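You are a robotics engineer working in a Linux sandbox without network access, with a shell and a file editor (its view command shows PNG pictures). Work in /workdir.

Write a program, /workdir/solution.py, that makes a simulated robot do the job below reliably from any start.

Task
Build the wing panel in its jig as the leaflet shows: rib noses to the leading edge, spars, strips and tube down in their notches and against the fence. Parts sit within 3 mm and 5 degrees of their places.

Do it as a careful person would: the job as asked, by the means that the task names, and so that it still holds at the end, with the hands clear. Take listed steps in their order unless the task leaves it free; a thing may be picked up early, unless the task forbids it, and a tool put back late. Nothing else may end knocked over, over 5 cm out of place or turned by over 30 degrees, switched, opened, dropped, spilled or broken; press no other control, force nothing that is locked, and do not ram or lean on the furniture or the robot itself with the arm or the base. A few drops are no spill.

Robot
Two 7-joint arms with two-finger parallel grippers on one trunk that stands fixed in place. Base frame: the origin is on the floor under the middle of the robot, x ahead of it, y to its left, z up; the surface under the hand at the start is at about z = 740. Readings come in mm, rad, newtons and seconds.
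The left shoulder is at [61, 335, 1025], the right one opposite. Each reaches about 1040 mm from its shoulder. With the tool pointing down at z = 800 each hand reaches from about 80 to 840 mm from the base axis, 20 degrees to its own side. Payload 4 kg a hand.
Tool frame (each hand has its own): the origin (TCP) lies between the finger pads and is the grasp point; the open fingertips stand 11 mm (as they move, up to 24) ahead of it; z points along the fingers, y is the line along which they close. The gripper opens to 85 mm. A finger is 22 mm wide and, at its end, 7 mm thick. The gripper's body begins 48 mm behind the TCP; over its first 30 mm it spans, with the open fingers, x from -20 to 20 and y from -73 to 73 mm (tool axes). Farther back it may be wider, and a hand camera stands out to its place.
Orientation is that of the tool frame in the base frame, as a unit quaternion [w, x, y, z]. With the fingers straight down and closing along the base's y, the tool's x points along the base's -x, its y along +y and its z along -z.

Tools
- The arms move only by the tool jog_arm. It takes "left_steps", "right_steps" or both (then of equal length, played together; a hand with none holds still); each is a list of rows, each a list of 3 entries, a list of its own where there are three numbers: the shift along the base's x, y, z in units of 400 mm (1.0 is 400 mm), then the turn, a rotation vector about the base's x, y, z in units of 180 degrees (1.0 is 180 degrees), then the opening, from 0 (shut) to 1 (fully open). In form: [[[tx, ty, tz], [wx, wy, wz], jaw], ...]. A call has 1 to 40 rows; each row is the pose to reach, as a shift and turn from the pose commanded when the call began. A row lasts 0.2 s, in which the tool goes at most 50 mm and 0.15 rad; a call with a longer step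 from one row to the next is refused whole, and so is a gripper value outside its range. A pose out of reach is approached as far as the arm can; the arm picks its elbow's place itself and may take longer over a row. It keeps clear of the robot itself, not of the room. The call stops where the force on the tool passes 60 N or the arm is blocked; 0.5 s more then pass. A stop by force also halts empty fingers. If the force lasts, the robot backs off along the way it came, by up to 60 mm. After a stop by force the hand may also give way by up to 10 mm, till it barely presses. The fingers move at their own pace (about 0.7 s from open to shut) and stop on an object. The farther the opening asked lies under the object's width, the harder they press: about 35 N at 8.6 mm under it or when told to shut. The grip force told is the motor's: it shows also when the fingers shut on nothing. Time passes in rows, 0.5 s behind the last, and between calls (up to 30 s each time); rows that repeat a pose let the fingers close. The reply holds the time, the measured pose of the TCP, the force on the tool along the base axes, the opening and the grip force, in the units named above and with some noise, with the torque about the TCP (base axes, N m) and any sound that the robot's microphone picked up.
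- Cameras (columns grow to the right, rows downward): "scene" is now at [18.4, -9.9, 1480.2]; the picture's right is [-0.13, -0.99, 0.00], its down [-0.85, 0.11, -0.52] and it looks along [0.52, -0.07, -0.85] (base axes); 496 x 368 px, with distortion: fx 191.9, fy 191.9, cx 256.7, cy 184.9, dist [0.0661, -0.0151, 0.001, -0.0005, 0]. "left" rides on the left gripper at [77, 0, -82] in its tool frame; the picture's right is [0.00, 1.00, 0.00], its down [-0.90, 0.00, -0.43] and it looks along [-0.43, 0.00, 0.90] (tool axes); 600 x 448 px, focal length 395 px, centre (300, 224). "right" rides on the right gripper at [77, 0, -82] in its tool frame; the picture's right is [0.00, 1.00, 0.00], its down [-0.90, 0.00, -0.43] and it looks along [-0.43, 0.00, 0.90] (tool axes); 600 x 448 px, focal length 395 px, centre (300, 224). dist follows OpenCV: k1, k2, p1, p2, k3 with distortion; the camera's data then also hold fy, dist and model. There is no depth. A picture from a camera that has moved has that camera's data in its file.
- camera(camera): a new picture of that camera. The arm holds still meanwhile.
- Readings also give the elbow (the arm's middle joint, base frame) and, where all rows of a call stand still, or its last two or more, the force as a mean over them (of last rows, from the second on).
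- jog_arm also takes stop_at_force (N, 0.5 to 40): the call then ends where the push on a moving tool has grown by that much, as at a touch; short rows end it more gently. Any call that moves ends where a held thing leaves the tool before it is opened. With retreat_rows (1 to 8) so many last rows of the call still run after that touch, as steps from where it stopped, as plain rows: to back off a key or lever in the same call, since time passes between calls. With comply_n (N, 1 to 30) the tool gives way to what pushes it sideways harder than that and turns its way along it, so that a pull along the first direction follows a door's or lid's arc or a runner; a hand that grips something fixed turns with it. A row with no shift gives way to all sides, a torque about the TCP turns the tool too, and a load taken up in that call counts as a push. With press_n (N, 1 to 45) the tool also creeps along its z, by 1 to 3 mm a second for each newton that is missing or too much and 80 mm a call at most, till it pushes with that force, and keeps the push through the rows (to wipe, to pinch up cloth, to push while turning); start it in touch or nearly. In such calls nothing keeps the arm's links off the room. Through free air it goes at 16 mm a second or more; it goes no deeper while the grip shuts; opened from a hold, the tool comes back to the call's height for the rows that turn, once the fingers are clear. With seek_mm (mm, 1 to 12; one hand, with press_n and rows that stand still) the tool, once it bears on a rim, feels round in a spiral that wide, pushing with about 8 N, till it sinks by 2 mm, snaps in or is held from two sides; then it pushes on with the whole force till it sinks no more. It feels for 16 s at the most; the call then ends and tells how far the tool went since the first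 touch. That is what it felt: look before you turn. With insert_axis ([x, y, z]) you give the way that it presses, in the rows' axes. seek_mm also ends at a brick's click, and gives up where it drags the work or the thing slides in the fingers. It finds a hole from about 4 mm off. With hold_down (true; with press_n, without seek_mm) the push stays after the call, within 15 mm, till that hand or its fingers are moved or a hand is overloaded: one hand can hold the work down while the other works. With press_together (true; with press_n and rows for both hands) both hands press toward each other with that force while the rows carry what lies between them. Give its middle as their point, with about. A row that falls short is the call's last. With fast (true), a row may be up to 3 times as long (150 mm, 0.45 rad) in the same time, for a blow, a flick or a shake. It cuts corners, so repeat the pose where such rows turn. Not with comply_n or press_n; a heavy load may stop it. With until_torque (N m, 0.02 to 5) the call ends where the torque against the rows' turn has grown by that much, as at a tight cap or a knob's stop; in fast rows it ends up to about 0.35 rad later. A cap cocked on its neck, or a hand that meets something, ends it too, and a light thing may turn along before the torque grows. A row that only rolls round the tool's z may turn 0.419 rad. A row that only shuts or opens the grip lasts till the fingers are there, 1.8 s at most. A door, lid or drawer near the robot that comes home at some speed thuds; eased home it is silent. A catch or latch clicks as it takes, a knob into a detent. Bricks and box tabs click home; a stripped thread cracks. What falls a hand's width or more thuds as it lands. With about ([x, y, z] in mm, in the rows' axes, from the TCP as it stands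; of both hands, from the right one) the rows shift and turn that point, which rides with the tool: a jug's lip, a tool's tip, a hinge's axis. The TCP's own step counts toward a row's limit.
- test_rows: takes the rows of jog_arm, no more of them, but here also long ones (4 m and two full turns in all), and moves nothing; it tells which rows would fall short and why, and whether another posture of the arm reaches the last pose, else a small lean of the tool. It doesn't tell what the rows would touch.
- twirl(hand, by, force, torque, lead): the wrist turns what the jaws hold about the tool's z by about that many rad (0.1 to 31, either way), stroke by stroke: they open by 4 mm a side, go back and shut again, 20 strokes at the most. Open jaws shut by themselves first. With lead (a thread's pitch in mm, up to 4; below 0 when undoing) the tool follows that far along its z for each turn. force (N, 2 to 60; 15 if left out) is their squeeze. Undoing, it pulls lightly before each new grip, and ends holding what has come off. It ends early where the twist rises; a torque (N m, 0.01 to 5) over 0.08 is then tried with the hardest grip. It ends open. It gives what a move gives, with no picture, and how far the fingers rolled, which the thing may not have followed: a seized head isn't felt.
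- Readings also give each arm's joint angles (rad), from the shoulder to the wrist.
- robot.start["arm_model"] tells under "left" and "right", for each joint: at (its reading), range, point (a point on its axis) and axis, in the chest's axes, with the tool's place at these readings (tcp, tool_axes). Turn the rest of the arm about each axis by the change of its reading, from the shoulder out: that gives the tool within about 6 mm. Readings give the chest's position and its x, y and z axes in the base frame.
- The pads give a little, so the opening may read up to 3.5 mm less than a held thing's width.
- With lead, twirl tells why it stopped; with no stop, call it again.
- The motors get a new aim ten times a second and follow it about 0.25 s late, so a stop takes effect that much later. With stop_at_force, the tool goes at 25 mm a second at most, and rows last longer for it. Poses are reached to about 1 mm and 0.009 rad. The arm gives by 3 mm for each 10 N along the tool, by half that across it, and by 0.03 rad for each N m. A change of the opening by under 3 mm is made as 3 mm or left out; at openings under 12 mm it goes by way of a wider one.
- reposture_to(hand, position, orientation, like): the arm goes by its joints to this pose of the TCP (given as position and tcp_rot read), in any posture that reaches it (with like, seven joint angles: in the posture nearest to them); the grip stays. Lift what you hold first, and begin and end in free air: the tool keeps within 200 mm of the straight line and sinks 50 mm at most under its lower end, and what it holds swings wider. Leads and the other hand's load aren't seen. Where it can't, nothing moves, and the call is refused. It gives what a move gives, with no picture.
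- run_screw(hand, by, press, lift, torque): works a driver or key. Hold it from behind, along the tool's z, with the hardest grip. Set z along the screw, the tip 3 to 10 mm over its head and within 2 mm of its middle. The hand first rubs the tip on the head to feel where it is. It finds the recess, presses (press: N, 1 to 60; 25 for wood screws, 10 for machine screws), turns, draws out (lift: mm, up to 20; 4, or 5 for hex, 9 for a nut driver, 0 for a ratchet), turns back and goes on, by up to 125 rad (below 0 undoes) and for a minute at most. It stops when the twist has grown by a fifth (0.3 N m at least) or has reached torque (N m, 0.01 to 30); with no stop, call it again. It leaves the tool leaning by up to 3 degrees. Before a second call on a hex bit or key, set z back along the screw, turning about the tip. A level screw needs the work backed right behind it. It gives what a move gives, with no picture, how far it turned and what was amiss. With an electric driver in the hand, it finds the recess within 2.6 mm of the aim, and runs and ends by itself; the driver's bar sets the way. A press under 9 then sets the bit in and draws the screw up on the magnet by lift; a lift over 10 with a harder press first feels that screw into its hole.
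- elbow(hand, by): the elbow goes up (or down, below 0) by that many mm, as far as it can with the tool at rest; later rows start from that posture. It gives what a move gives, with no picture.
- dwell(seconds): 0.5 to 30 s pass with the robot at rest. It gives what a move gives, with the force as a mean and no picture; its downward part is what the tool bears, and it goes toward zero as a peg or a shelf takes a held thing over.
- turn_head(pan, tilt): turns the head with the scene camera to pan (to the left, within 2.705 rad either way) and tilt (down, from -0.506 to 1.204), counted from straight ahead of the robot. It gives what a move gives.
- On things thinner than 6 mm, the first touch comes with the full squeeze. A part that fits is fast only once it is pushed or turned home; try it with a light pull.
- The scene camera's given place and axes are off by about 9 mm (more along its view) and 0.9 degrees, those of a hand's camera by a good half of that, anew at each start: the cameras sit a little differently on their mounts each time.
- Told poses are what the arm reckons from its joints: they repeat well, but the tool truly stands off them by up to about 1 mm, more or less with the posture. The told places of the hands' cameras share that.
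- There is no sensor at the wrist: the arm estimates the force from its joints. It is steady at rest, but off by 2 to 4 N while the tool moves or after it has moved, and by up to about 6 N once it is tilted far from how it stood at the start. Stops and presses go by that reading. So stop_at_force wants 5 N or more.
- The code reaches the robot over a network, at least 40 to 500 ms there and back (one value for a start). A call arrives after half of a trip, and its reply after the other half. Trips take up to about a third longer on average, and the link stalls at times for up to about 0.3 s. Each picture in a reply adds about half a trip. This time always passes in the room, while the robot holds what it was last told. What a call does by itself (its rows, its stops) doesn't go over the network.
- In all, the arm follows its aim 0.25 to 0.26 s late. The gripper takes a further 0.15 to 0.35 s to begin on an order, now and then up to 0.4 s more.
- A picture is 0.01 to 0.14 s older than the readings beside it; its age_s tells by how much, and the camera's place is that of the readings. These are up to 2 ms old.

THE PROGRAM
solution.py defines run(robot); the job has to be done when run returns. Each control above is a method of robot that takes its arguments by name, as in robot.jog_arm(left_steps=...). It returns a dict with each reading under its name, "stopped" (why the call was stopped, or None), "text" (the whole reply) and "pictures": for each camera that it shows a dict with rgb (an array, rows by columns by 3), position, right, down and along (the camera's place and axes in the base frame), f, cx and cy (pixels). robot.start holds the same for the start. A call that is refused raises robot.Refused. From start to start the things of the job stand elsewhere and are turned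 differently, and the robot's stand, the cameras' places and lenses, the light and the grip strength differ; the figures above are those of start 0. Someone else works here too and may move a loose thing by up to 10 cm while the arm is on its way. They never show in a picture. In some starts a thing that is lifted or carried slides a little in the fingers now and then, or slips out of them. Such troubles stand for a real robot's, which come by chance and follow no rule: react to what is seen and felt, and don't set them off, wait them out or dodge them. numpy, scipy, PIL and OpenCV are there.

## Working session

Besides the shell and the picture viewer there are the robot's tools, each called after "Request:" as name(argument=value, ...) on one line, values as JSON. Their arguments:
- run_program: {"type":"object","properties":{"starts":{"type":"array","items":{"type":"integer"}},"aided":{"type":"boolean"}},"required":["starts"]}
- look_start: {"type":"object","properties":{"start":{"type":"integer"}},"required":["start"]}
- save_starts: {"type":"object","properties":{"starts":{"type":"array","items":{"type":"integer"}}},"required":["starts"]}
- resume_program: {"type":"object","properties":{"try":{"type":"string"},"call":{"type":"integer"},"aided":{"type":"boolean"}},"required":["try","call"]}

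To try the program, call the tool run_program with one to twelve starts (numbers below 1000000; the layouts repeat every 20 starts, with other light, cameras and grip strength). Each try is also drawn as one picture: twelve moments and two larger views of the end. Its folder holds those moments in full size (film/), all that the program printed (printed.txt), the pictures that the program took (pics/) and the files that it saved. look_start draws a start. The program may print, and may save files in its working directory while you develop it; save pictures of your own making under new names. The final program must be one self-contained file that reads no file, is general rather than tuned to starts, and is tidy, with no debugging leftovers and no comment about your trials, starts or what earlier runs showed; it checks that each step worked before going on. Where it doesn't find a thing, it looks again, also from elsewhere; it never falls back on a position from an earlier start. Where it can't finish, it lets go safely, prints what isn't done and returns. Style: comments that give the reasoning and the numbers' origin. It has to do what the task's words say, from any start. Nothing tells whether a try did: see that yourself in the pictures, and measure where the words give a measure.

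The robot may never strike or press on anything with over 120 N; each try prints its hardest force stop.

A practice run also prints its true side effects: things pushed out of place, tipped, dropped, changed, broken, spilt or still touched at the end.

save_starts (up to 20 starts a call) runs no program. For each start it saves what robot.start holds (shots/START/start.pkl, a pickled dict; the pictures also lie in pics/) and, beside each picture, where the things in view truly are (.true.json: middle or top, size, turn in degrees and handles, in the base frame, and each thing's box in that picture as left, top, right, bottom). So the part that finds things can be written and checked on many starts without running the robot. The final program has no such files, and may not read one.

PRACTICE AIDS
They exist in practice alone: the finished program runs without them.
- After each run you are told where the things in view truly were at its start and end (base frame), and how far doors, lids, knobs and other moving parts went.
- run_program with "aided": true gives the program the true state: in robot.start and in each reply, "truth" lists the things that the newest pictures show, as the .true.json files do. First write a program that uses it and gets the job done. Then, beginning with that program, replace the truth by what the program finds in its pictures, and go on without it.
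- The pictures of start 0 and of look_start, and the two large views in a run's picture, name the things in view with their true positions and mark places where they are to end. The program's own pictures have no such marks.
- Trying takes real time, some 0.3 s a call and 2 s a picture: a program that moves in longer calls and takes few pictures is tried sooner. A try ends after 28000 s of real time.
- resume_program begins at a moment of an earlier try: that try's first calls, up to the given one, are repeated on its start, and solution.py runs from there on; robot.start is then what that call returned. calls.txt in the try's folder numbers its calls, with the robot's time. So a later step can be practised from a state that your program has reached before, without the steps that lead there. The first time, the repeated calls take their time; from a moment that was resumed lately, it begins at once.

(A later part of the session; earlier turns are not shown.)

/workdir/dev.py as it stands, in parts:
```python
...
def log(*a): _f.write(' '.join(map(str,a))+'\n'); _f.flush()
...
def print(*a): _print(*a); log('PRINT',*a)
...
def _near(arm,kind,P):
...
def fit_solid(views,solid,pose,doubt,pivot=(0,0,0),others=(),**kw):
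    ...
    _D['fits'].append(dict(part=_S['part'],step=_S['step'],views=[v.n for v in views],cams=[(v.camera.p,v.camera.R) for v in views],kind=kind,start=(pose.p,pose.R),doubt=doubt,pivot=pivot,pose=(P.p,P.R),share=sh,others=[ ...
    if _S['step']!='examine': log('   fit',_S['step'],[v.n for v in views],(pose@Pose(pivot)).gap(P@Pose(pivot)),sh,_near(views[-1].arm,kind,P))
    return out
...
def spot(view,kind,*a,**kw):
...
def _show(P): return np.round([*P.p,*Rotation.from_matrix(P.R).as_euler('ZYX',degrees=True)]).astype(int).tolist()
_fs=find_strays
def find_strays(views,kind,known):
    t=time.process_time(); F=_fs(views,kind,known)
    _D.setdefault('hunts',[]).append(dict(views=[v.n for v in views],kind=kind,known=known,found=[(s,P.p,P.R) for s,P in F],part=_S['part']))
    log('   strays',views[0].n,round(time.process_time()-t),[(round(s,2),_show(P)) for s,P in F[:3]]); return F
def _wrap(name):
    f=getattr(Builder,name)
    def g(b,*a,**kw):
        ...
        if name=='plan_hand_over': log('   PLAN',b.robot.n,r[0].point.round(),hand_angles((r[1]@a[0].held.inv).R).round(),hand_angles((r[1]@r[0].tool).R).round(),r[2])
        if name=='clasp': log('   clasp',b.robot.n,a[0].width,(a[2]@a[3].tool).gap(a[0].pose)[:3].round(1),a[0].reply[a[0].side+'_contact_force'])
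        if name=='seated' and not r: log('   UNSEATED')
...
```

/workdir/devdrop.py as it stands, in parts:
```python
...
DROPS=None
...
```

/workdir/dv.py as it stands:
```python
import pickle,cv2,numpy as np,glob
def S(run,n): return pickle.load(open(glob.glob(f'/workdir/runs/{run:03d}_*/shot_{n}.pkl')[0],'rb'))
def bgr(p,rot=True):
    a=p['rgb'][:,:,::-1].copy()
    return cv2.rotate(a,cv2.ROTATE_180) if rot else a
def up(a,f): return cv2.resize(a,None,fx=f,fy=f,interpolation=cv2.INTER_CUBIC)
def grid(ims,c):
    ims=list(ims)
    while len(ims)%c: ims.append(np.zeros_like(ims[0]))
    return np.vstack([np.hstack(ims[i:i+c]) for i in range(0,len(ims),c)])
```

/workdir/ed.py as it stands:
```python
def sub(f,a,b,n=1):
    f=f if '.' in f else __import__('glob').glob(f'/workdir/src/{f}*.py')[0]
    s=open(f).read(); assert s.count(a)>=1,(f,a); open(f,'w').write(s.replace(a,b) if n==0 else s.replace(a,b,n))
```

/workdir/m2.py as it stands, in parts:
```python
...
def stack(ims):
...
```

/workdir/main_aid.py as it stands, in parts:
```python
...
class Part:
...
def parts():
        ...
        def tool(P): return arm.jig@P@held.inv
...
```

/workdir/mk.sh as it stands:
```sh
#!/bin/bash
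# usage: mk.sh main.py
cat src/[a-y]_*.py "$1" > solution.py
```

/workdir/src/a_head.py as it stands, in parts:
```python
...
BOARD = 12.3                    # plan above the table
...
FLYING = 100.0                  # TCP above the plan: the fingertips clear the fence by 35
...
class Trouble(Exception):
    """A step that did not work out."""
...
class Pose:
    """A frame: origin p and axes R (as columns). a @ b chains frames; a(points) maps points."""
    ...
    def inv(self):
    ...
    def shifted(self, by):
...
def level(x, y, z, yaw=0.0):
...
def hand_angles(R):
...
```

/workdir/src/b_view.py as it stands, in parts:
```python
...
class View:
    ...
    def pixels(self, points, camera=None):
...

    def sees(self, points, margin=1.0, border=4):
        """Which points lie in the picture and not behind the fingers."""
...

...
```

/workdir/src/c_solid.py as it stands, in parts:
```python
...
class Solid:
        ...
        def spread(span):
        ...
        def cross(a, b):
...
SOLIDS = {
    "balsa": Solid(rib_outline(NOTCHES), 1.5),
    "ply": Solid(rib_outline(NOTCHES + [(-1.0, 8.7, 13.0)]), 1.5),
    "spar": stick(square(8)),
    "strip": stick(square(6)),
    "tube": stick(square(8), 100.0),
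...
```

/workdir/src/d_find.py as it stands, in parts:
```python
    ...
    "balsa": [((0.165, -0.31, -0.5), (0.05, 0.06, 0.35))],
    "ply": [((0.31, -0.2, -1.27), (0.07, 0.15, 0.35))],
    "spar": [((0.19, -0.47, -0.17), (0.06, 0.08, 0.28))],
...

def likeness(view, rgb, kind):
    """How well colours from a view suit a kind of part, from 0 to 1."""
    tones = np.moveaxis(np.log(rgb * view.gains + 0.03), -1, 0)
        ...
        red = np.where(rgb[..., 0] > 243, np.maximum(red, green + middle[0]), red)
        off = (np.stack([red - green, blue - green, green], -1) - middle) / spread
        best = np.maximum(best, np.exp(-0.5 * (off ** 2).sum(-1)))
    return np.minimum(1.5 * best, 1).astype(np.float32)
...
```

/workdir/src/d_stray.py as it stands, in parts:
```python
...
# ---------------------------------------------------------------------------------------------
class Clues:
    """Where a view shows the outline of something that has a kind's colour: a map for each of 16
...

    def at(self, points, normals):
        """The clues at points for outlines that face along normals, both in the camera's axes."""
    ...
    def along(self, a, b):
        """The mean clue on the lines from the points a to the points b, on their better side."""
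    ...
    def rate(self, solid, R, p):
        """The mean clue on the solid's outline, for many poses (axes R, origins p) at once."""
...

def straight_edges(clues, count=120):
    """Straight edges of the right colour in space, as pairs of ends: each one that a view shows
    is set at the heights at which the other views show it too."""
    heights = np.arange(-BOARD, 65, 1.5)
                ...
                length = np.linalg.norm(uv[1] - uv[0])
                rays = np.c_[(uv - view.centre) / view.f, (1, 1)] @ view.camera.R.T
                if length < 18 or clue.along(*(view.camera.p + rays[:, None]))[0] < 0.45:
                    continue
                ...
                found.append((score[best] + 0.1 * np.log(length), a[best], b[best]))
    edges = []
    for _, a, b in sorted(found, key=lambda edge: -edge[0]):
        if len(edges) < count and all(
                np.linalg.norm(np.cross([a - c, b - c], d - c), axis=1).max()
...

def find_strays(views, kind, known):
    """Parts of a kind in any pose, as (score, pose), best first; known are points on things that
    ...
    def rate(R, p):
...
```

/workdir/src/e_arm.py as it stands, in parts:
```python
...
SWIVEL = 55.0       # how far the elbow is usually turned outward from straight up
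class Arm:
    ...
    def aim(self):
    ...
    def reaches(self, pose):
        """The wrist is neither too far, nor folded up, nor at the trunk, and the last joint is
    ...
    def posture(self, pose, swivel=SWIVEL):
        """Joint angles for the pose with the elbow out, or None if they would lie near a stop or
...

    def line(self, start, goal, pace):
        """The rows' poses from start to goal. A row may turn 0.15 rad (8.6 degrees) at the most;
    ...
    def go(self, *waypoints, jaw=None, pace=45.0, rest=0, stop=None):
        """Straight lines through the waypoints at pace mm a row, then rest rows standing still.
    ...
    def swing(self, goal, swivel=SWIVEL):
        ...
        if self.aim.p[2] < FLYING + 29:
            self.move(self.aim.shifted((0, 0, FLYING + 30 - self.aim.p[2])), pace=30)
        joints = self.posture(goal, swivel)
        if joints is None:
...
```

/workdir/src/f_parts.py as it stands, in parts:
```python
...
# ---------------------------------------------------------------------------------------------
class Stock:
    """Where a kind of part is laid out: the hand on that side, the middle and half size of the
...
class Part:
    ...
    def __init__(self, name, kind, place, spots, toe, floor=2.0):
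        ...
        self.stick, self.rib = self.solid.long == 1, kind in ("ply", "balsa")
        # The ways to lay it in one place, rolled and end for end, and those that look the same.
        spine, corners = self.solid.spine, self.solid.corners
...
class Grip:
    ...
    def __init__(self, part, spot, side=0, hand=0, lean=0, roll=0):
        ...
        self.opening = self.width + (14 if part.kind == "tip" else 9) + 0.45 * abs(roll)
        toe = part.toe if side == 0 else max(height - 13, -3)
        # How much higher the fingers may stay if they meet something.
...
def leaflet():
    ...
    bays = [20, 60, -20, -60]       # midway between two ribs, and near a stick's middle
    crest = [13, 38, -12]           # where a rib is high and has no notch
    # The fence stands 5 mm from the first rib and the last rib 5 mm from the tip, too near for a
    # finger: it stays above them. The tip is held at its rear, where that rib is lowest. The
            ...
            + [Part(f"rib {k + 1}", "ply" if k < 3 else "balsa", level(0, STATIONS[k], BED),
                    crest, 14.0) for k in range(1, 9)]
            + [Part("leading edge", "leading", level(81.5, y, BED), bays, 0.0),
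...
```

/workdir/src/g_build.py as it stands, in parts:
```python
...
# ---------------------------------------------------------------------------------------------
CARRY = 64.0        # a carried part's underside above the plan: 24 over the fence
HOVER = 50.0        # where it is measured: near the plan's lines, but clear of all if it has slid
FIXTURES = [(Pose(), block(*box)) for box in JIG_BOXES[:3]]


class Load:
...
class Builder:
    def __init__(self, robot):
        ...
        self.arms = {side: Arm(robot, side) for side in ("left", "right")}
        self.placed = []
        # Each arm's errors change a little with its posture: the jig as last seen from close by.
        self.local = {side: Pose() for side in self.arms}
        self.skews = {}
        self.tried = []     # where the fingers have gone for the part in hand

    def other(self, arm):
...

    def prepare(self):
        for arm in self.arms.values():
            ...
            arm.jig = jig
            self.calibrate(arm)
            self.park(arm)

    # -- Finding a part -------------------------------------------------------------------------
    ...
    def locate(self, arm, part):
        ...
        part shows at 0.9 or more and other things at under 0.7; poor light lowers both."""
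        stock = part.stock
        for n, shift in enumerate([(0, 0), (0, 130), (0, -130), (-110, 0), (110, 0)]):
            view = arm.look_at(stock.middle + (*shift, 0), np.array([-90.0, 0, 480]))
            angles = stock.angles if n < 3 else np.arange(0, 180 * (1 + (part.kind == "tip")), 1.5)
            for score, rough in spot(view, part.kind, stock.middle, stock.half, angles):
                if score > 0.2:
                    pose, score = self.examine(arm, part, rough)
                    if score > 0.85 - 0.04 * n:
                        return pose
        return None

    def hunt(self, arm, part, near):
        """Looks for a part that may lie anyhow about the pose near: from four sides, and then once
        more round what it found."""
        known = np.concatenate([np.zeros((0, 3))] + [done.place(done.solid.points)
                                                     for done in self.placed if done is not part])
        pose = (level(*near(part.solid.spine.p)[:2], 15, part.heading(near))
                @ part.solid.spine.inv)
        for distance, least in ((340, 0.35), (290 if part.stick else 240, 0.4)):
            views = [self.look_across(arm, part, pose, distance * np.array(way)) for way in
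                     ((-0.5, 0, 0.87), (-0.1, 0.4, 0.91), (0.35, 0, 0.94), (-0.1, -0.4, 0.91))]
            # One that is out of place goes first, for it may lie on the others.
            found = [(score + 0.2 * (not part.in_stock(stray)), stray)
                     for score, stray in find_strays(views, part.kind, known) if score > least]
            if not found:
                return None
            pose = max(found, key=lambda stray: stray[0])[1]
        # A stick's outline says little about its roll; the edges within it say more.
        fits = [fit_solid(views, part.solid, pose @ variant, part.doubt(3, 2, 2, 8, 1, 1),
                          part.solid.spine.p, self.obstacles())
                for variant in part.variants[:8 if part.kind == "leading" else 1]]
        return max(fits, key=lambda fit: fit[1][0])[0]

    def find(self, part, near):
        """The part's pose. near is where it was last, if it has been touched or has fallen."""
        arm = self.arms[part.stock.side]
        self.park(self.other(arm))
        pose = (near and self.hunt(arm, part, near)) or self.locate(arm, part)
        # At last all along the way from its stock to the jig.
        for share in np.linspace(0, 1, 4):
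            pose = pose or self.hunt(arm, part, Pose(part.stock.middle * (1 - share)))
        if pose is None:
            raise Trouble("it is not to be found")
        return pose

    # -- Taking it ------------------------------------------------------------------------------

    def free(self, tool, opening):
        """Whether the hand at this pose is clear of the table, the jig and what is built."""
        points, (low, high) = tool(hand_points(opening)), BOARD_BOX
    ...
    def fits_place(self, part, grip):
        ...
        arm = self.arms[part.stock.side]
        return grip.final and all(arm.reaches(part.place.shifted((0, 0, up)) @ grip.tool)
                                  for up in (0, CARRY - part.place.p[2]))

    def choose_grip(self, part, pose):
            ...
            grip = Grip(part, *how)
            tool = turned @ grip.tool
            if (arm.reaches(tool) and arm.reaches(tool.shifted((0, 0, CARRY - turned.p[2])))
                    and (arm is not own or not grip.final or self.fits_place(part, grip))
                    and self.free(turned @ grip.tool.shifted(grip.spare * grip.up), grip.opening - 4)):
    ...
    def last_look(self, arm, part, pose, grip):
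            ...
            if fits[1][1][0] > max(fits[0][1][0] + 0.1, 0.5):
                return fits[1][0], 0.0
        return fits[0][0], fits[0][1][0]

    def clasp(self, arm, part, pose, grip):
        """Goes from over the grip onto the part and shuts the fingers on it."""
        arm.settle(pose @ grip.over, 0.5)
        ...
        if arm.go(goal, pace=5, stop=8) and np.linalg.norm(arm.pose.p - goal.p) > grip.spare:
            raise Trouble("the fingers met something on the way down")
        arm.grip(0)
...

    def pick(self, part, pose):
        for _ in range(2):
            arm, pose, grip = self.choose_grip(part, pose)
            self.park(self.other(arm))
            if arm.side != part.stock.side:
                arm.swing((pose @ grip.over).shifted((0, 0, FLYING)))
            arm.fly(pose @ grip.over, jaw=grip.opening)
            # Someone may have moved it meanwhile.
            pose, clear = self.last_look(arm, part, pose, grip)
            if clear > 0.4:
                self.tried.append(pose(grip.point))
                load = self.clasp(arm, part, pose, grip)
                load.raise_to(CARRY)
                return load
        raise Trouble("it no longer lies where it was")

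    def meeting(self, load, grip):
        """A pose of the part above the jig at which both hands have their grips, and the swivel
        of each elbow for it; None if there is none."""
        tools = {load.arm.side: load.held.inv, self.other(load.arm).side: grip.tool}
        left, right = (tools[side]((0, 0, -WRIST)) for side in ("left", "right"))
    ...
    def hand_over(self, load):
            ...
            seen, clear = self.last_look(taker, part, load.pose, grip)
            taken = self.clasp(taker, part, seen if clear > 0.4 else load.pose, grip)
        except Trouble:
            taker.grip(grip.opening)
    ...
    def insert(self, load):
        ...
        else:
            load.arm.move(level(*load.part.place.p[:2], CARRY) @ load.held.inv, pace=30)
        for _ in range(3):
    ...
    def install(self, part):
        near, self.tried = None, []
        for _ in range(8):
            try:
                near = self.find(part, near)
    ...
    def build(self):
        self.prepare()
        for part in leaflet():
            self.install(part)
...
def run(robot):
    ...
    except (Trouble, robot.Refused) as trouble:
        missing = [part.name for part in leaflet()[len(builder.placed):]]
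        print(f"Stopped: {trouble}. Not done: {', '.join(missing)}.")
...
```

```bash
cd /workdir && grep -vE "^   (fit|jig|spot|examine|strays|.*STOP|TROUBLE.*(pick|insert))" runs/020_start40/log.txt | sed 's/PRINT .*//; s/^ *//; s/  */ /g' | grep -v '^$' | cut -c1-130 | awk '/call.* leading edge$/{p=1} p' | grep -v "HUNT.*None" | head -112
```

```text
6054s call 2260 leading edge
grip left side 0 [-180. -0. 0.] [ 0. 20. 9.]
clasp 2277 11.9 [-0.2 0.3 0.3] [-0.5, 0.7, 2.0]
DROP 1 17
TROUBLE 2280 feel_fence it slipped out of the fingers
HUNT 2307 ([60, 383, 3, 90, 63, -180], 'T[-23.8 -30.3 32.1] y0 t0')
grip right side -90 [173. -14. -26.] [-5. 0. 7.]
TROUBLE 2315 clasp the fingers shut to 0.0 mm, not 14.0
HUNT 2343 ([62, 389, -6, -90, 46, 0], 'T[ 27.5 -31.5 40.4] y-180 t0')
grip left side 0 [-0. -0. 25.] [ 0. 20. 8.]
grip left side 0 [-0. -0. 25.] [ 0. 20. 8.]
HUNT 2376 ([61, 380, -3, 90, 63, 0], 'T[-28.7 31.3 -42.2] y-0 t0')
grip right side -90 [176. -9. -25.] [-4. 41. 7.]
TROUBLE 2384 clasp the fingers shut to 7.1 mm, not 14.0
HUNT 2412 ([31, 327, 14, 91, 1, -180], 'T[-1.6 -0.7 -0.5] y0 t0')
grip left side 0 [-179. 0. 1.] [ 0. 20. 9.]
clasp 2418 11.9 [-0.3 -0. 0. ] [-1.5, -1.0, 2.1]
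fence 1.68
lower 2434 0.85 [ 0.78 -0.06 0.85 -0.27 0. 0.1 ] [1.1, -0.1, 1.6] 11.9 T[ 0.3 -1.3 0.5] y-0 t1
UNSEATED
HUNT 2466 ([81, -3, 11, -180, -6, 0], 'T[-0.7 -2.5 -0.6] y180 t23')
grip left side 0 [-87. 26. -7.] [ 0. 20. 13.]
clasp 2475 11.9 [-0.1 -0.1 -0.5] [1.0, -1.4, 2.4]
fence -1.33
lower 2494 7.38 [0.44 0.02 7.38 0. 0.01 0.21] [0.1, -1.0, 4.0] 11.9 T[-0.4 -1.3 -4. ] y-179 t2
lower 2505 5.87 [ 0.6 -0.52 5.87 -0.12 -0.04 0.08] [-0.7, -0.2, 2.8] 11.9 T[-0.5 -0.8 -3.5] y180 t1
lower 2515 18.59 [ 1.2 -0.65 18.59 -0.01 0.07 0.11] [0.2, 0.6, 1.7] 11.9 T[-0.1 -0.6 -5.2] y180 t3
TROUBLE 2519 put_back the left arm did not get there: it fell short
TROUBLE 2523 hunt the left arm did not get there: it fell short
TROUBLE 2523 find the left arm did not get there: it fell short
TROUBLE 2525 hunt the left arm did not get there: it fell short
TROUBLE 2525 find the left arm did not get there: it fell short
TROUBLE 2526 install the leading edge could not be put in
GIVEUP leading edge
6799s call 2526 trailing edge
TROUBLE 2527 locate the left arm did not get there: it fell short
TROUBLE 2527 find the left arm did not get there: it fell short
TROUBLE 2529 locate the left arm did not get there: it fell short
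TROUBLE 2529 find the left arm did not get there: it fell short
TROUBLE 2530 locate the left arm did not get there: it fell short
TROUBLE 2530 find the left arm did not get there: it fell short
TROUBLE 2531 locate the left arm did not get there: it fell short
TROUBLE 2531 find the left arm did not get there: it fell short
HUNT 2571 ([-240, 267, -15, 180, -4, 0], 'T[-298.8 -124.2 29.9] y-90 t90')
grip left side 0 [88. 30. 4.] [ 0. 20. 9.]
TROUBLE 2577 clasp the fingers shut to 0.0 mm, not 25.0
HUNT 2604 ([-240, 262, -14, 180, -5, 0], 'T[-298.2 -129. 33.6] y-90 t90')
grip left side 0 [88. 22. 5.] [ 0. 60. 8.]
TROUBLE 2611 clasp the fingers shut to 0.0 mm, not 25.0
HUNT 2638 ([-241, 256, -15, -180, -6, 0], 'T[-297.2 -134.3 44.6] y-90 t90')
grip left side 0 [-85. 38. -8.] [ 0. -60. 10.]
TROUBLE 2643 clasp the fingers met something on the way down
HUNT 2669 ([-241, 258, -14, 180, -6, 0], 'T[-297.3 -132.5 42. ] y-90 t90')
grip left side 0 [85. 38. 8.] [ 0. -20. 10.]
TROUBLE 2675 clasp the fingers shut to 0.0 mm, not 25.0
TROUBLE 2677 install the trailing edge could not be put in
GIVEUP trailing edge
7163s call 2677 joiner tube
grip left side 0 [83. -0. 0.] [ 0. -16. 10.]
clasp 2690 8.2 [ 0.2 -0.1 0.2] [-0.4, -1.0, 2.0]
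DROP 7 7
TROUBLE 2693 feel_fence it slipped out of the fingers
j7 -161 129 [-134.58 -12.22 22.06] 0.25747580696864447
HUNT 2720 ([-110, 7, -2, 0, 33, 0], 'T[ 9.8 107.2 19. ] y180 t10')
TROUBLE 2720 choose_grip the fingers cannot get at it
j7 -162 130 [-134.76 -12.37 22.1 ] 0.555392639583836
HUNT 2744 ([-111, -31, 3, -180, 58, -180], 'T[-20.1 144.5 9.3] y-0 t10')
TROUBLE 2744 choose_grip the fingers cannot get at it
HUNT 2768 ([-105, -23, -1, 0, -60, 0], 'T[ 19.7 137. -10.3] y-180 t10')
TROUBLE 2768 choose_grip the fingers cannot get at it
HUNT 2792 ([-106, -16, 5, 0, 31, -180], 'T[ 10.5 -130. -19.1] y180 t10')
TROUBLE 2792 choose_grip the fingers cannot get at it
j7 -162 129 [-134.76 -12.33 22.2 ] 0.36105029288272306
HUNT 2816 ([-110, -23, -2, 180, -33, 0], 'T[ -9.1 -136.6 19.9] y-0 t10')
TROUBLE 2816 choose_grip the fingers cannot get at it
HUNT 2840 ([-110, -29, -2, 0, 28, 0], 'T[ 10.7 143.4 19.3] y180 t10')
TROUBLE 2840 choose_grip the fingers cannot get at it
HUNT 2864 ([-110, -22, -2, 0, 30, 0], 'T[ 10.2 135.7 19.6] y180 t10')
TROUBLE 2864 choose_grip the fingers cannot get at it
TROUBLE 2864 install the joiner tube could not be put in
GIVEUP joiner tube
7877s call 2864 wing tip
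grip right side 0 [-69. -0. 0.] [-64. 1. 12.]
clasp 2877 26.9 [-0.2 0.2 0.4] [0.6, 0.4, 0.4]
DROP 3 14
HUNT 2908 ([-160, -170, -3, 64, 0, -32], '')
grip right side 0 [-123. 14. 26.] [-64. 1. 15.]
HUNT 2935 ([-167, -176, -12, 64, 0, -1], '')
grip right side 0 [-116. 6. 1.] [-64. 1. 14.]
clasp 2942 27.2 [-0. -0.1 0.3] [-0.3, -0.9, -0.3]
lower 2952 3.05 [-0.98 0.28 16.95 -0.14 0.13 0.1 ] [-1.0, 0.3, -0.1] 27.2 
UNSEATED
HUNT 2983 ([-3, -179, 22, 0, -2, 37], '')
grip right side 0 [180. -2. -25.] [-64. 1. 12.]
TROUBLE 2989 clasp the fingers shut to 0.0 mm, not 27.4
HUNT 3016 ([0, -181, 16, 0, -5, 5], '')
grip right side 0 [180. -7. -5.] [-64. 1. 13.]
TROUBLE 3022 clasp the fingers shut to 28.9 mm, not 27.4
HUNT 3049 ([0, -182, 18, 0, -6, -2], '')
grip right side 0 [-180. -10. 2.] [-64. 1. 13.]
clasp 3055 27.9 [-0.2 -1.2 -1.7] [-1.2, 1.4, 5.1]
lower 3065 -0.38 [ 0.85 0.05 11.04 -0.32 -0.02 0.05] [2.3, 0.4, -0.2] 27.2 
UNSEATED
HUNT 3096 ([5, -179, 23, 0, -1, 38], '')
grip left side 90 [180. -1. 25.] [ 0. 10. 6.]
TROUBLE 3105 clasp the fingers shut to 0.0 mm, not 12.0
HUNT 3133 ([0, -185, 22, -4, -6, -1], '')
grip right side 0 [176. -6. 1.] [-64. 1. 12.]
clasp 3139 27.2 [ 0.2 -0.2 -0. ] [0.2, -0.4, 0.2]
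lower 3150 1.69 [ 0.66 0.43 15.66 0.03 -0.27 -0.09] [1.1, 0.1, 2.4] 27.2 
UNSEATED
TROUBLE 3157 install the wing tip could not be put in
```

```bash
cd /workdir
python - <<'E'
from tl import *
r=Run('020_start40')
for c in r.calls[2466:2475:3]+r.calls[2478:2534:3]:
    rep=c['rep']
    if 'left_tcp_rot' not in rep: continue
    w,x,y,z=rep['left_tcp_rot']
    print(c['n'],c['call'][:4],c['step'],np.round(rep['left_position']),hand_angles(Rotation.from_quat((x,y,z,w)).as_matrix()).round(),np.degrees(rep['left_joint angles']).round(),(rep['stopped'] or '')[:60])
T=[(b['rep'].get('time',0)-a['rep'].get('time',0),b['call']) for a,b in zip(r.calls,r.calls[1:]) if 'time' in a['rep'] and 'time' in b['rep']]
for k in ('reposture_to','jog_arm','camera'): print(k,sum(1 for t in T if t[1]==k),np.percentile([t[0] for t in T if t[1]==k],[10,50,90]),sum(t[0] for t in T if t[1]==k))
E
ls -la --time-style=full-iso runs/020_start40 | head; ls -la --time-style=full-iso runs/019_start40/log.txt; ls runs/020_start40/pics | wc -l; df -h /workdir | tail -1
```

```text
2467 jog_ pick [594. -20. 822.] [-87.  26.  -7.] [   1.   63.  -46.   68.   17.   53. -125.] 
2473 jog_ clasp [594. -20. 821.] [-86.  26.  -7.] [   1.   63.  -45.   68.   16.   53. -125.] 
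2479 jog_ feel_fence [416.   2. 829.] [90. 26. -0.] [ 26.  67. -63.  72.  60. 100.   1.] 
2482 jog_ feel_fence [416.   8. 829.] [90. 26. -0.] [ 25.  67. -63.  74.  60.  99.   1.] 
2485 repo measure [588.  12. 828.] [90. 26. -0.] [ 29.  75. -53.  34.  66. 105.  35.] 
2491 jog_ lower [589.  12. 818.] [90. 25. -0.] [ 29.  76. -53.  36.  65. 104.  34.] 
2494 jog_ lower [588.  12. 791.] [90. 25.  0.] [ 28.  77. -52.  37.  65. 101.  33.] stopped in row 4 (left hand): the force on the tool changed 
2497 jog_ measure [588.  12. 824.] [90. 25. -0.] [ 29.  75. -52.  36.  64. 103.  34.] 
2503 jog_ lower [590.  11. 794.] [90. 28. -0.] [ 31.  78. -50.  33.  65. 103.  35.] 
2506 jog_ insert [588.  11. 806.] [90. 28. -0.] [ 31.  77. -49.  33.  64. 104.  36.] 
2509 jog_ measure [588.  11. 825.] [90. 28. -0.] [ 31.  76. -49.  32.  63. 105.  36.] 
2515 jog_ lower [589.  11. 803.] [90. 29.  0.] [ 33.  78. -47.  29.  64. 105.  37.] stopped in row 9 (left hand): the force on the tool changed 
2518 jog_ put_back [589.  11. 839.] [90. 29.  0.] [ 33.  76. -47.  28.  63. 108.  39.] 
2521 jog_ let_go [588.  10. 839.] [105.  29.  -1.] [ 39.  83. -39.   3.  58. 118.  40.] 
2524 jog_ let_go [587.  10. 843.] [105.  29.  -1.] [ 39.  83. -39.   4.  58. 118.  39.] 
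2527 jog_ locate [587.  11. 852.] [105.  29.  -1.] [ 39.  81. -26.   4.  45. 118.  40.] 
2530 jog_ locate [587.  11. 862.] [105.  29.  -1.] [ 39.  80. -23.   5.  42. 118.  40.] 
2533 repo locate [ 381.  326. 1125.] [-180.  -25.   -0.] [ -86.   36. -134.  110.   44.   81.  -52.] 
reposture_to 216 [1.   4.3  5.55] 881.7000000000032
jog_arm 1588 [1.1 1.3 2.2] 2409.6999999999994
total 374748
drwxr-xr-x  4 agent agent      4096 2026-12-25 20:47:41.991928117 +0000 .
drwxr-xr-x 43 agent agent      4096 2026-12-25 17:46:40.780415882 +0000 ..
-rw-r--r--  1 agent agent     78960 1970-01-01 00:00:00.000000000 +0000 calls.txt
-rw-r--r--  1 agent agent 381833623 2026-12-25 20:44:08.283937714 +0000 data.pkl
drwxr-xr-x  2 agent agent      4096 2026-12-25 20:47:41.507928139 +0000 film
-rw-r--r--  1 agent agent   1539676 1970-01-01 00:00:00.000000000 +0000 film.png
-rw-r--r--  1 agent agent     92354 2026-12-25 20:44:06.491937795 +0000 log.txt
drwxr-xr-x  2 agent agent     69632 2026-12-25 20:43:27.619210397 +0000 pics
-rw-r--r--  1 agent agent      3650 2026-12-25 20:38:24.278321518 +0000 printed.txt
-rw-r--r-- 1 agent agent 381 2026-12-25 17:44:32.040421664 +0000 runs/019_start40/log.txt
1742
/dev/vda        252G  5.2G   77G   7% /Traceback (most recent call last):
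  File "<stdin>", line 9, in <module>
    return _quantile_unchecked(
        a, q, axis, out, overwrite_input, method, keepdims, weights)
    return _ureduce(a,
                    func=_quantile_ureduce_func,
    ...<5 lines>...
                    overwrite_input=overwrite_input,
                    method=method)
    r = func(a, **kwargs)
    result = _quantile(arr,
                       quantiles=q,
    ...<2 lines>...
                       out=out,
                       weights=wgt)
    slices_having_nans = np.isnan(arr[-1, ...])
                                  ~~~^^^^^^^^^
IndexError: index -1 is out of bounds for axis 0 with size 0
```

```bash
cd /workdir && rm -rf runs/020_start40/pics runs/0[01]*_start*/pics && python - <<'E'
from ed import sub
sub('d_find','''    "ply": [((0.31, -0.2, -1.27), (0.07, 0.15, 0.35))],''','''    "ply": [((0.31, -0.2, -1.27), (0.07, 0.15, 0.35)), ((0.42, -0.39, -1.15), (0.05, 0.07, 0.3))],''')
sub('d_find','''def likeness(view, rgb, kind):
    """How well colours from a view suit a kind of part, from 0 to 1."""''','''def likeness(view, rgb, kind, slack=1.0):
    """How well colours from a view suit a kind of part, from 0 to 1; slack widens the spread."""''')
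sub('d_find','- middle) / spread\n','- middle) / spread / slack\n')
sub('b_','''    def sees(self''','''    def rays(self, uv):
        """The directions in which a hand camera sees these pixels."""
        return np.insert((uv - self.centre) / self.f, 2, 1.0, axis=-1) @ self.camera.R.T

    def sees(self''')
s=open('src/d_stray.py').read()
a=s.index('class Clues:'); b=s.index('    def at(self')
s=s[:a]+'''def changes(view, before):
    """How surely each pixel differs from an earlier picture from nearly the same place."""
    rays = view.rays(np.moveaxis(np.indices(view.rgb.shape[:2])[::-1], 0, -1))
    uv = before.pixels(view.camera.p - rays * view.camera.p[2] / np.minimum(rays[..., 2:], -0.01))
    now, then = (cv2.GaussianBlur(each.tone, (0, 0), 0.7) for each in (view, before))
    then = cv2.remap(then, uv.astype(np.float32), None, cv2.INTER_LINEAR,
                     borderMode=cv2.BORDER_REPLICATE)
    then *= np.median(now / then, (0, 1))
    # What a shift by a pixel explains is no change.
    excess = np.maximum(now - cv2.dilate(then, None), cv2.erode(then, None) - now).clip(0)
    return np.clip(np.linalg.norm(excess, axis=2) / 0.03 - 0.3, 0, 1)


class Clues:
    """Where a view shows the outline of something that has a kind's colour and, if there is a
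    picture from before, is new: a map for each of 16 directions that the outline may face."""

    def __init__(self, view, kind, before=None):
        self.view = view
        down, right = np.gradient(cv2.GaussianBlur(view.tone, (0, 0), 0.8), axis=(0, 1))
        like = 0.2 + 0.8 * likeness(view, view.rgb, kind, 1.5)
        if before is not None:
            like *= 0.1 + 0.9 * changes(view, before)
        maps = []
        for angle in np.arange(16) * np.pi / 8:
            c, s = np.cos(angle), np.sin(angle)
            edge = (np.linalg.norm(c * right + s * down, axis=2)
                    - 2 * np.linalg.norm(c * down - s * right, axis=2))
            within, without = (cv2.warpAffine(like, np.array([[1, 0, k * c], [0, 1, k * s]]),
                                              like.shape[::-1]) for k in (1.7, -2))
            clue = np.clip(edge / 0.025, 0, 1) * within * (1 - 0.3 * without)
            maps.append(cv2.GaussianBlur(clue, (0, 0), 0.8))
        # What cannot be seen speaks neither for nor against a part.
        seen = np.pad(view.clear()[3:-3, 3:-3], 3)
        self.maps = np.where(seen, maps, 0.15).astype(np.float32)

'''+s[b:]
s=s.replace("rays = np.c_[(uv - view.centre) / view.f, (1, 1)] @ view.camera.R.T","rays = view.rays(uv)").replace("if length < 18 or clue.along(*(view.camera.p + rays[:, None]))[0] < 0.45:","if length < 12 or clue.along(*(view.camera.p + rays[:, None]))[0] < 0.3:").replace('count=120','count=80')
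s=s[:s.index('def find_strays')]+'''def rate(clues, solid, R, p):
    """The mean clue over all views; no part lies in the table."""
    sunk = (R[:, 2] @ solid.corners.T).min(1) + p[:, 2] < -BOARD - 4
    return np.mean([clue.rate(solid, R, p) for clue in clues], 0) - sunk


def scatter(clues, solid, pose, shifts, turns, keep):
    """The best of the poses shifted and turned from this one in the axes of the solid's spine, as
    (score, pose)."""
    spine = pose @ solid.spine
    R = spine.R @ turns.as_matrix() @ solid.spine.R.T
    p = spine(shifts) - R @ solid.spine.p
    score = rate(clues, solid, R, p)
    return [(float(score[k]), Pose(p[k], R[k])) for k in np.argsort(-score)[:keep]]


def climb(clues, solid, pose, random):
    """The nearest peak of the score, by random steps that get smaller."""
    tilt = np.degrees(2 / solid.box[1][solid.long])
    for size in np.geomspace(1, 0.15, 14):
        steps = random.normal(size=(70, 6)) * (random.random((70, 6)) < 0.4)
        steps *= size * np.array([10, 2, 2, 12, tilt, tilt])
        steps[0] = 0
        turns = Rotation.from_rotvec(steps[:, 3:], degrees=True)
        score, pose = scatter(clues, solid, pose, steps[:, :3], turns, 1)[0]
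    return score, pose


def spins(random, count):
    """Turns about x by any angle, half of them also end for end."""
    angles = np.c_[random.choice((0, 180), count), random.uniform(0, 360, count)]
    return Rotation.from_euler("zx", angles, degrees=True)


def distinct(found, solid, known):
    """The finds best first, without those that lie in a better one or among the known points."""
    kept, taken = [], np.r_[known, [(0, 0, -1000.0)]]
    for score, pose in sorted(found, key=lambda find: -find[0]):
        if (cKDTree(taken).query(pose(solid.points))[0] < 3.5).mean() < 0.4:
            kept.append((score, pose))
            taken = np.r_[taken, pose(solid.points)]
    return kept


def find_strays(clues, solid, known):
    """Solids in any pose, as (score, pose), best first."""
    random = np.random.default_rng(0)
    # Lay a point of one of the solid's long edges on each edge found, at any roll about it.
    frames = np.stack([solid.tangents, solid.faces[:, 0],
                       np.cross(solid.tangents, solid.faces[:, 0])], 1)
    lengthwise = np.flatnonzero(np.abs(solid.tangents[:, solid.long]) > 0.95)
    seeds = []
    for a, b in straight_edges(clues, known):
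        rows = random.choice(lengthwise, 1500)
        R = Rotation.align_vectors([b - a], [(1, 0, 0)])[0] * spins(random, 1500)
        R = R.as_matrix() @ frames[rows]
        p = (a + b) / 2 - (R @ solid.points[rows, :, None])[..., 0]
        score = rate(clues, solid, R, p)
        seeds += [(score[k], Pose(p[k], R[k])) for k in np.argsort(score)[-2:]]
    seeds.sort(key=lambda seed: -seed[0])
    return distinct([climb(clues, solid, pose, random) for _, pose in seeds[:60]], solid, known)


def refine_stray(clues, solid, pose):
    """The best pose about this one, rolled and turned end for end as it may be."""
    random = np.random.default_rng(0)
    shifts = random.normal(size=(12000, 3)) * (10, 2.5, 2.5)
    seeds = scatter(clues, solid, pose, shifts, spins(random, 12000), 20) + [(0, pose)]
    return max((climb(clues, solid, seed, random) for _, seed in seeds), key=lambda find: find[0])
'''
s=s.replace('def straight_edges(clues, count=80):','def straight_edges(clues, known, count=80):').replace('''    is set at the heights at which the other views show it too."""''','''    is set at the heights at which the other views show it too. Those that run along the known
    points are left out."""''').replace('''    edges = []
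    for _, a, b in sorted(found, key=lambda edge: -edge[0]):
        if len(edges) < count and all(''','''    edges, known = [], cKDTree(known)
    for _, a, b in sorted(found, key=lambda edge: -edge[0]):
        if len(edges) < count and known.query(np.linspace(a, b, 5))[0].max() > 3 and all(''').replace("kept, taken = [], np.r_[known, [(0, 0, -1000.0)]]","kept, taken = [], known")
open('src/d_stray.py','w').write(s)

g=open('src/g_build.py').read()
a=g.index('    def hunt(self'); b=g.index('    # -- Taking it')
g=g[:a]+'''    def hunt(self, arm, part, near):
        """Looks for a part that may lie anyhow: for what is new on the arm's half of the table,
        and then closely from four sides. It was last at the pose near."""
        solid = part.solid
        known = np.concatenate([at(thing.points) for at, thing in self.obstacles()])
        survey = [Clues(view, part.kind, before)
                  for view, before in zip(self.survey(arm), self.before[arm.side])]
        # What has fallen lies near where it fell.
        found = sorted(((score - 0.0005 * np.linalg.norm(pose.p - near.p), pose)
                        for score, pose in find_strays(survey, solid, known) if score > 0.25),
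                       key=lambda find: -find[0])
        for pose in [pose for _, pose in found[:2]] + [near] * part.in_stock(near):
            distance = 290 if part.stick else 240
            views = [self.look_across(arm, part, pose, distance * np.array(way)) for way in
                     ((-0.5, 0, 0.87), (-0.1, 0.4, 0.91), (0.35, 0, 0.94), (-0.1, -0.4, 0.91))]
            score, pose = refine_stray([Clues(view, part.kind) for view in views], solid, pose)
            if score > 0.35 and distinct([(score, pose)], solid, known):
                # A stick's outline says little about its roll; the edges within it say more.
                fits = [fit_solid(views, solid, pose @ variant, part.doubt(3, 2, 2, 8, 1, 1),
                                  solid.spine.p, self.obstacles())
                        for variant in part.variants[:8 if part.kind == "leading" else 1]]
                return max(fits, key=lambda fit: fit[1][0])[0]
        return None

    def find(self, part, near):
        """The part's pose. near is where it was last, if it has been touched or has fallen."""
        arm = self.arms[part.stock.side]
        self.park(self.other(arm))
        pose = (near and self.hunt(arm, part, near)) or self.locate(arm, part)
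        for arm in (arm, self.other(arm)):
            if pose is None:
                self.park(self.other(arm))
                pose = self.hunt(arm, part, part.place)
        if pose is None:
            raise Trouble("it is not to be found")
        return pose

'''+g[b:]
open('src/g_build.py','w').write(g)
sub('g_','''    def prepare(self):''','''    def survey(self, arm):
        """Three pictures of the arm's half of the table, always from the same places."""
        return [arm.look_at(np.array([-50.0, 150 * arm.sign, 0]), np.array([x, y * arm.sign, z]))
                for x, y, z in ((-250, 0, 420), (-30, 170, 450), (-50, -130, 440))]

    def prepare(self):''')
sub('g_','''            self.calibrate(arm)
''','''            self.calibrate(arm)
            self.before[arm.side] = self.survey(arm)
''')
sub('g_','''        self.skews = {}
''','''        self.skews = {}
        self.before = {}    # each arm's survey of the table as it was at the start
''')
sub('g_','''all(arm.reaches(part.place.shifted((0, 0, up)) @ grip.tool)
                                  for up in (0, CARRY - part.place.p[2]))''','''arm.works_at(part.place @ grip.tool)''')
sub('g_','''            tool = turned @ grip.tool
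            if (arm.reaches(tool) and arm.reaches(tool.shifted((0, 0, CARRY - turned.p[2])))
''','''            if (arm.works_at(turned @ grip.tool)
''')
sub('e_','''    def line(self''','''    def works_at(self, pose):
        """Whether the arm moves freely at the pose and above it."""
        return all(self.reaches(at) and any(self.posture(at, swivel) is not None
                                            for swivel in (SWIVEL, 30, 80))
                   for at in (pose, pose.shifted((0, 0, 55))))

    def line(self''')
sub('e_','''            self.move(self.aim.shifted((0, 0, FLYING + 30 - self.aim.p[2])), pace=30)
        joints''','''            self.go(self.aim.shifted((0, 0, FLYING + 30 - self.aim.p[2])), pace=30)
        joints''')
# quick retries in pick
g=open('src/g_build.py').read()
a=g.index('    def pick(self'); b=g.index('    def meeting')
g=g[:a]+'''    def pick(self, part, pose):
        for _ in range(4):
            arm, pose, grip = self.choose_grip(part, pose)
            self.park(self.other(arm))
            if arm.side != part.stock.side:
                arm.swing((pose @ grip.over).shifted((0, 0, FLYING)))
            arm.fly(pose @ grip.over, jaw=grip.opening)
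            # Someone may have moved it meanwhile.
            seen, clear = self.last_look(arm, part, pose, grip)
            if clear < 0.35:
                raise Trouble("it no longer lies where it was")
            pose, turned = seen, part.distance(seen, pose) > 30
            if not turned:
                self.tried.append(pose(grip.point))
                if self.clasp(arm, part, pose, grip):
                    arm.load.raise_to(part.carry)
                    return arm.load
        raise Trouble("the fingers meet something on the way to it")

'''+g[b:]
open('src/g_build.py','w').write(g)
sub('g_','''                return fits[1][0], 0.0
        return fits[0][0], fits[0][1][0]''','''                del fits[0]
        return fits[0][0], fits[0][1][0]''')
sub('g_','''            pose, turned = seen, part.distance(seen, pose) > 30
''','''            pose, turned = seen, seen.R[:, 0] @ pose.R[:, 0] < 0
''')
sub('g_','''        """Goes from over the grip onto the part and shuts the fingers on it."""''','''        """Goes from over the grip onto the part and shuts the fingers on it. Returns the load, or
        None if something is in the way."""''')
sub('g_','''            raise Trouble("the fingers met something on the way down")''','''            return arm.move(pose @ grip.over, pace=5)''')
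sub('g_','''            taken = self.clasp(taker, part, seen if clear > 0.4 else load.pose, grip)
''','''            plain = clear > 0.4 and part.distance(seen, load.pose) < 10
            taken = self.clasp(taker, part, seen if plain else load.pose, grip)
            if taken is None:
                raise Trouble("the hands are in each other's way")
''')
sub('g_','''            load.arm.move(level(*load.part.place.p[:2], CARRY) @ load.held.inv, pace=30)''','''            load.arm.move(level(*load.part.place.p[:2], load.part.carry) @ load.held.inv, pace=30)''')
sub('g_','''CARRY = 64.0        # a carried part's underside above the plan: 24 over the fence
HOVER = 50.0        # where it is measured: near the plan's lines, but clear of all if it has slid
''','')
sub('f_','''class Stock:''','''CARRY = 64.0        # a carried part's underside above the plan: 24 over the fence
HOVER = 50.0        # where it is measured: near the plan's lines, but clear of all if it has slid


class Stock:''')
sub('f_','''        # The ways to lay it''','''        self.carry = HOVER if self.rib else CARRY       # a rib does not pass over the fence
        # The ways to lay it''')
sub('f_','''        toe = part.toe if side == 0 else max(height - 13, -3)''','''        toe = min(part.toe, height - 8) if side == 0 else max(height - 13, -3)''')
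sub('f_','''    crest = [13, 38, -12]           # where a rib is high and has no notch''','''    crest = [13, 38, -12]           # where a rib is high and has no notch
    ends = [62, -35, -60]''')
sub('f_','''                    crest, 14.0) for k''','''                    crest + ends, 14.0, floor=20.5) for k''')
sub('g_','''            for score, rough in spot(view, part.kind, stock.middle, stock.half, angles):
                if score > 0.2:
                    pose, score = self.examine(arm, part, rough)
                    if score > 0.85 - 0.04 * n:
                        return pose
''','''            found = spot(view, part.kind, stock.middle, stock.half, angles, 6 if part.rib else 3)
            # Of those that show well, the one nearest to the jig need not pass over the others.
            found.sort(key=lambda find: abs(find[1].p[1]) if find[0] > 0.75 * best(found) else 1e3)
            for score, rough in found[:3]:
                if score > 0.2:
                    pose, score = self.examine(arm, part, rough)
                    if score > 0.85 - 0.04 * n:
                        return pose
''')
sub('g_','''            found.sort(key=lambda find: abs(find[1].p[1]) if find[0] > 0.75 * best(found) else 1e3)
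            for score, rough in found[:3]:''','''            well = 0.75 * found[0][0] if part.rib else np.inf
            found.sort(key=lambda find: abs(find[1].p[1]) if find[0] > well else np.inf)
            for score, rough in found[:3]:''')
E
cat > t45.py <<'E'
from tl import *
# spot regression for ribs: is the first candidate (nearest of the well-showing) a true rib of that kind?
for r in runs('018_start2[0-7]')+runs('018_start3*'):
    out=[]
    for n,v in enumerate(r.views):
        if v['step']=='locate' and v['part'].startswith('rib') and r.views[n-1]['part']!=v['part']:
            p=PARTS[v['part']]; st=p.stock; F=spot(r.v(n),p.kind,st.middle,st.half,st.angles,6); well=0.75*F[0][0]
            T=[t for t in r.truth(n,p.kind) if t.p[1]<-200]
            if not T: continue
            ok=[min(np.linalg.norm((P.p-t.p)[:2]) for t in T)<14 for s,P in F]
            out.append(''.join(('T' if o else 'F') if s>well else ('t' if o else '.') for (s,P),o in zip(F,ok)))
    print(r.name,*out)
E
time python t45.py
```

```text
018_start20 TTT... Tt.... T..... TTTttt TTTTT. TTTT.. TTT... TT.... T.....
018_start21 TTt... TT.... T..... TTTTTt TTTTT. TTTt.. TTT... TT.... T.....
018_start22 TTt... Tt.... Tt.... TTtttt TTTt.. TTt.t. Tt.t.. TT.... FF.t..
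018_start23 TTTt.. TT...t Tt.... TTTTtt TTTTT. TTTT.. TTT... TT.... T.....
018_start25 TTT... TT.... Tt.... TTTTTT TTTTt. TTTT.. TTT... TT.... TFF...
018_start26 Ttt... Tt.... T..... TTTTTt TTTT.. TTT... TTT... TF.... T.....
018_start27 TTt... Tt.... T..... TTTTTt TTTTT. TTTt.. TTt.t. TT.t.. T.....
018_start30 Ttt... TT.... T..... TTtttt TTTTt. TTTT.. TTt..t TTF... T.....
018_start31 TTt... TT.... T..... TTTTTT TTTT.. TTT... TT.... T...t. FFFF..
018_start32 TTt... Tt.... T..... TTtttt TTTTt. TTTT.. TTT..t Tt...t T.....
real	1m4.719s
user	1m1.542s
sys	0m2.751s
```

```bash
cd /workdir && python - <<'E'
from ed import sub
sub('f_','toe = min(part.toe, height - 8) if','toe = min(part.toe, max(height - 8, 1.2)) if')
sub('g_','''            found = spot(view, part.kind, stock.middle, stock.half, angles, 6 if part.rib else 3)
            # Of those that show well, the one nearest to the jig need not pass over the others.
            well = 0.75 * found[0][0] if part.rib else np.inf
            found.sort(key=lambda find: abs(find[1].p[1]) if find[0] > well else np.inf)
''','''            found = spot(view, part.kind, stock.middle, stock.half, angles, max(count, 3))
            # Of those that show well, the one nearest to the jig need not pass over the others.
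            well = sum(score > 0.75 * found[0][0] for score, _ in found[:count])
            found[:well] = sorted(found[:well], key=lambda find: abs(find[1].p[1]))
''')
sub('g_','''        stock = part.stock
        for n, shift''','''        stock = part.stock
        count = sum(other.kind == part.kind for other in self.parts[len(self.placed):])
        for n, shift''')
sub('g_','''        self.placed = []
''','''        self.parts, self.placed = leaflet(), []
''')
sub('g_','for part in leaflet():','for part in self.parts:')
sub('g_','leaflet()[len(builder.placed):]','builder.parts[len(builder.placed):]')
sub('g_','        for _ in range(8):\n','        for _ in range(ATTEMPTS):\n')
sub('g_','FIXTURES =','ATTEMPTS = 8\nFIXTURES =')
sub('dev.py','''def find_strays(views,kind,known):
    t=time.process_time(); F=_fs(views,kind,known)
    _D.setdefault('hunts',[]).append(dict(views=[v.n for v in views],kind=kind,known=known,found=[(s,P.p,P.R) for s,P in F],part=_S['part']))
    log('   strays',views[0].n,round(time.process_time()-t),[(round(s,2),_show(P)) for s,P in F[:3]]); return F
''','''def find_strays(clues,solid,known):
    t=time.process_time(); F=_fs(clues,solid,known); views=[c.view for c in clues]; kind=[k for k in SOLIDS if SOLIDS[k] is solid][0]
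    _D.setdefault('hunts',[]).append(dict(views=[v.n for v in views],kind=kind,known=known,found=[(s,P.p,P.R) for s,P in F],part=_S['part']))
    log('   strays',views[0].n,round(time.process_time()-t),[(round(s,2),_show(P),_near(views[0].arm,kind,P)) for s,P in F[:2]]); return F
_rs=refine_stray
def refine_stray(clues,solid,pose):
    s,P=_rs(clues,solid,pose); views=[c.view for c in clues]; kind=[k for k in SOLIDS if SOLIDS[k] is solid][0]
    _D.setdefault('refines',[]).append(dict(views=[v.n for v in views],kind=kind,start=(pose.p,pose.R),found=(s,P.p,P.R),part=_S['part']))
    log('   refine',views[0].n,round(s,2),_show(P),_near(views[0].arm,kind,P)); return s,P
''')
sub('dev.py',"if name=='clasp': log(","if name=='clasp': log('' if r else 'BLOCKED',")
sub('dev.py',"if _S['step']!='examine': log","if _S['step'] not in('examine','hunt'): log")
E
cat > drop.py <<'E'

# ---- development: open the fingers once for each part on its way, to practise the recovery ----
_rng=np.random.default_rng(int(time.time()*1000)%100000); _DROP={'done':set()}
ATTEMPTS=4
_leaflet=leaflet
def leaflet(): return [p for p in _leaflet() if p.name in SUBSET]
def _call(r,k,kw):
    part=_S['part']
    if k=='jog_arm' and _S['step'] in('insert','feel_fence') and part not in _DROP['done'] and part in DROPS:
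        _DROP['done'].add(part); key=[q for q in kw if q.endswith('_steps')][0]; rows=kw[key]; n=int(_rng.integers(1,len(rows)+1))
        rows=[list(x) for x in rows[:n]]; r.jog_arm(**{key:rows}); rows=[[[0,0,0],[0,0,0],0.0]]
        if part in TILTS and _rng.random()<TILTS[part]:
            arm=_S['b'].arms[key[:-6]]; ax=(arm.jig.R@Rotation.from_rotvec(np.array(kw[key][n-1][1])*np.pi).as_matrix()@arm.aim.R)[:,0]*_rng.choice((-1,1))
            rows=[[[0,0,0.005*j],(ax*j*7/180).tolist(),0.0] for j in range(1,7)]; log('  TILT')
        r.jog_arm(**{key:rows+[[*rows[-1][:2],0.6]]}); rep=r.jog_arm(**{key:[[[0,0,0],[0,0,0],0.0]]*2}); log('  DROP',n,len(kw[key]))
        return dict(rep,stopped='dropped for practice')
    return getattr(r,k)(**kw)
_install=Builder.install
def install(b,part):
    _S['b']=b
    try: _install(b,part)
    except Trouble as e: log('GIVEUP',part.name)
Builder.install=install
E
cat > mkd.sh <<'E'
#!/bin/bash
# usage: mkd.sh 'python config'
(cat dev.py; echo "$1"; cat drop.py) > devdrop.py; ./mk.sh devdrop.py; python -c "import solution"
E
chmod +x mkd.sh; cat > lg.sh <<'E'
#!/bin/bash
grep -vE "^   (fit|jig|spot|examine|fence|.*STOP|TROUBLE)|^cal" runs/$1/log.txt | sed 's/^ *//; s/  */ /g; s/\[ /[/g' | cut -c1-${2:-150}
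E
chmod +x lg.sh
cat > t46.py <<'E'
from t42 import *
import json
for arm in b.arms.values():
    for x,y,z in ((-250, 0, 420), (-30, 170, 450), (-50, -130, 440)): test(f'survey {arm.side} {x}',lambda:la(arm,[-50,150*arm.sign,0],[x,y*arm.sign,z],180))
bad=[];L=[]
for k,J in enumerate(JIGS):
    for a in b.arms.values(): a.jig=J
    T=things(json.load(open(glob.glob(f'shots/{k}/pics/*scene.true.json')[0])))
    for t in T:
        if t['name'] not in KIND: continue
        for p in [p for p in b.parts if p.kind==KIND[t['name']]][::5]:
            try:
                arm,P,g=b.choose_grip(p,J.inv@tpose(t)); L.append(hand_angles(g.tool.R)[1])
                if arm.side!=p.stock.side or not g.final or abs(g.point[p.solid.long]-p.spots[0])>1: bad.append((k,p.name,arm.side,g.final,int(g.point[p.solid.long])))
            except Trouble: bad.append((k,p.name,'none'))
print(bad[:30],len(bad),np.percentile(L,[0,10,50,90,100]))
E
time python t46.py; ./mkd.sh "SUBSET=DROPS=['rib 1','rib 2','rib 4','rib 5','leading edge','trailing edge','joiner tube','wing tip']; TILTS={'rib 2':1,'rib 5':1,'leading edge':0.6}"
```

```text
survey left -250 20 off [ 78. 158.] spin [ 0. 45.] z 308.0
survey left -30 20 off [0. 0.] spin [0. 0.] z 353.0
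survey left -50 20 off [36. 74.] spin [0. 0.] z 339.0
survey right -250 20 off [ 78. 118.] spin [ 0. 15.] z 308.0
survey right -30 20 off [0. 0.] spin [0. 0.] z 353.0
survey right -50 20 off [ 36. 111.] spin [0. 0.] z 339.0
[] 0 [-34. -12.  -0.   0.   0.]
real	0m24.891s
user	0m24.513s
sys	0m0.133s
```

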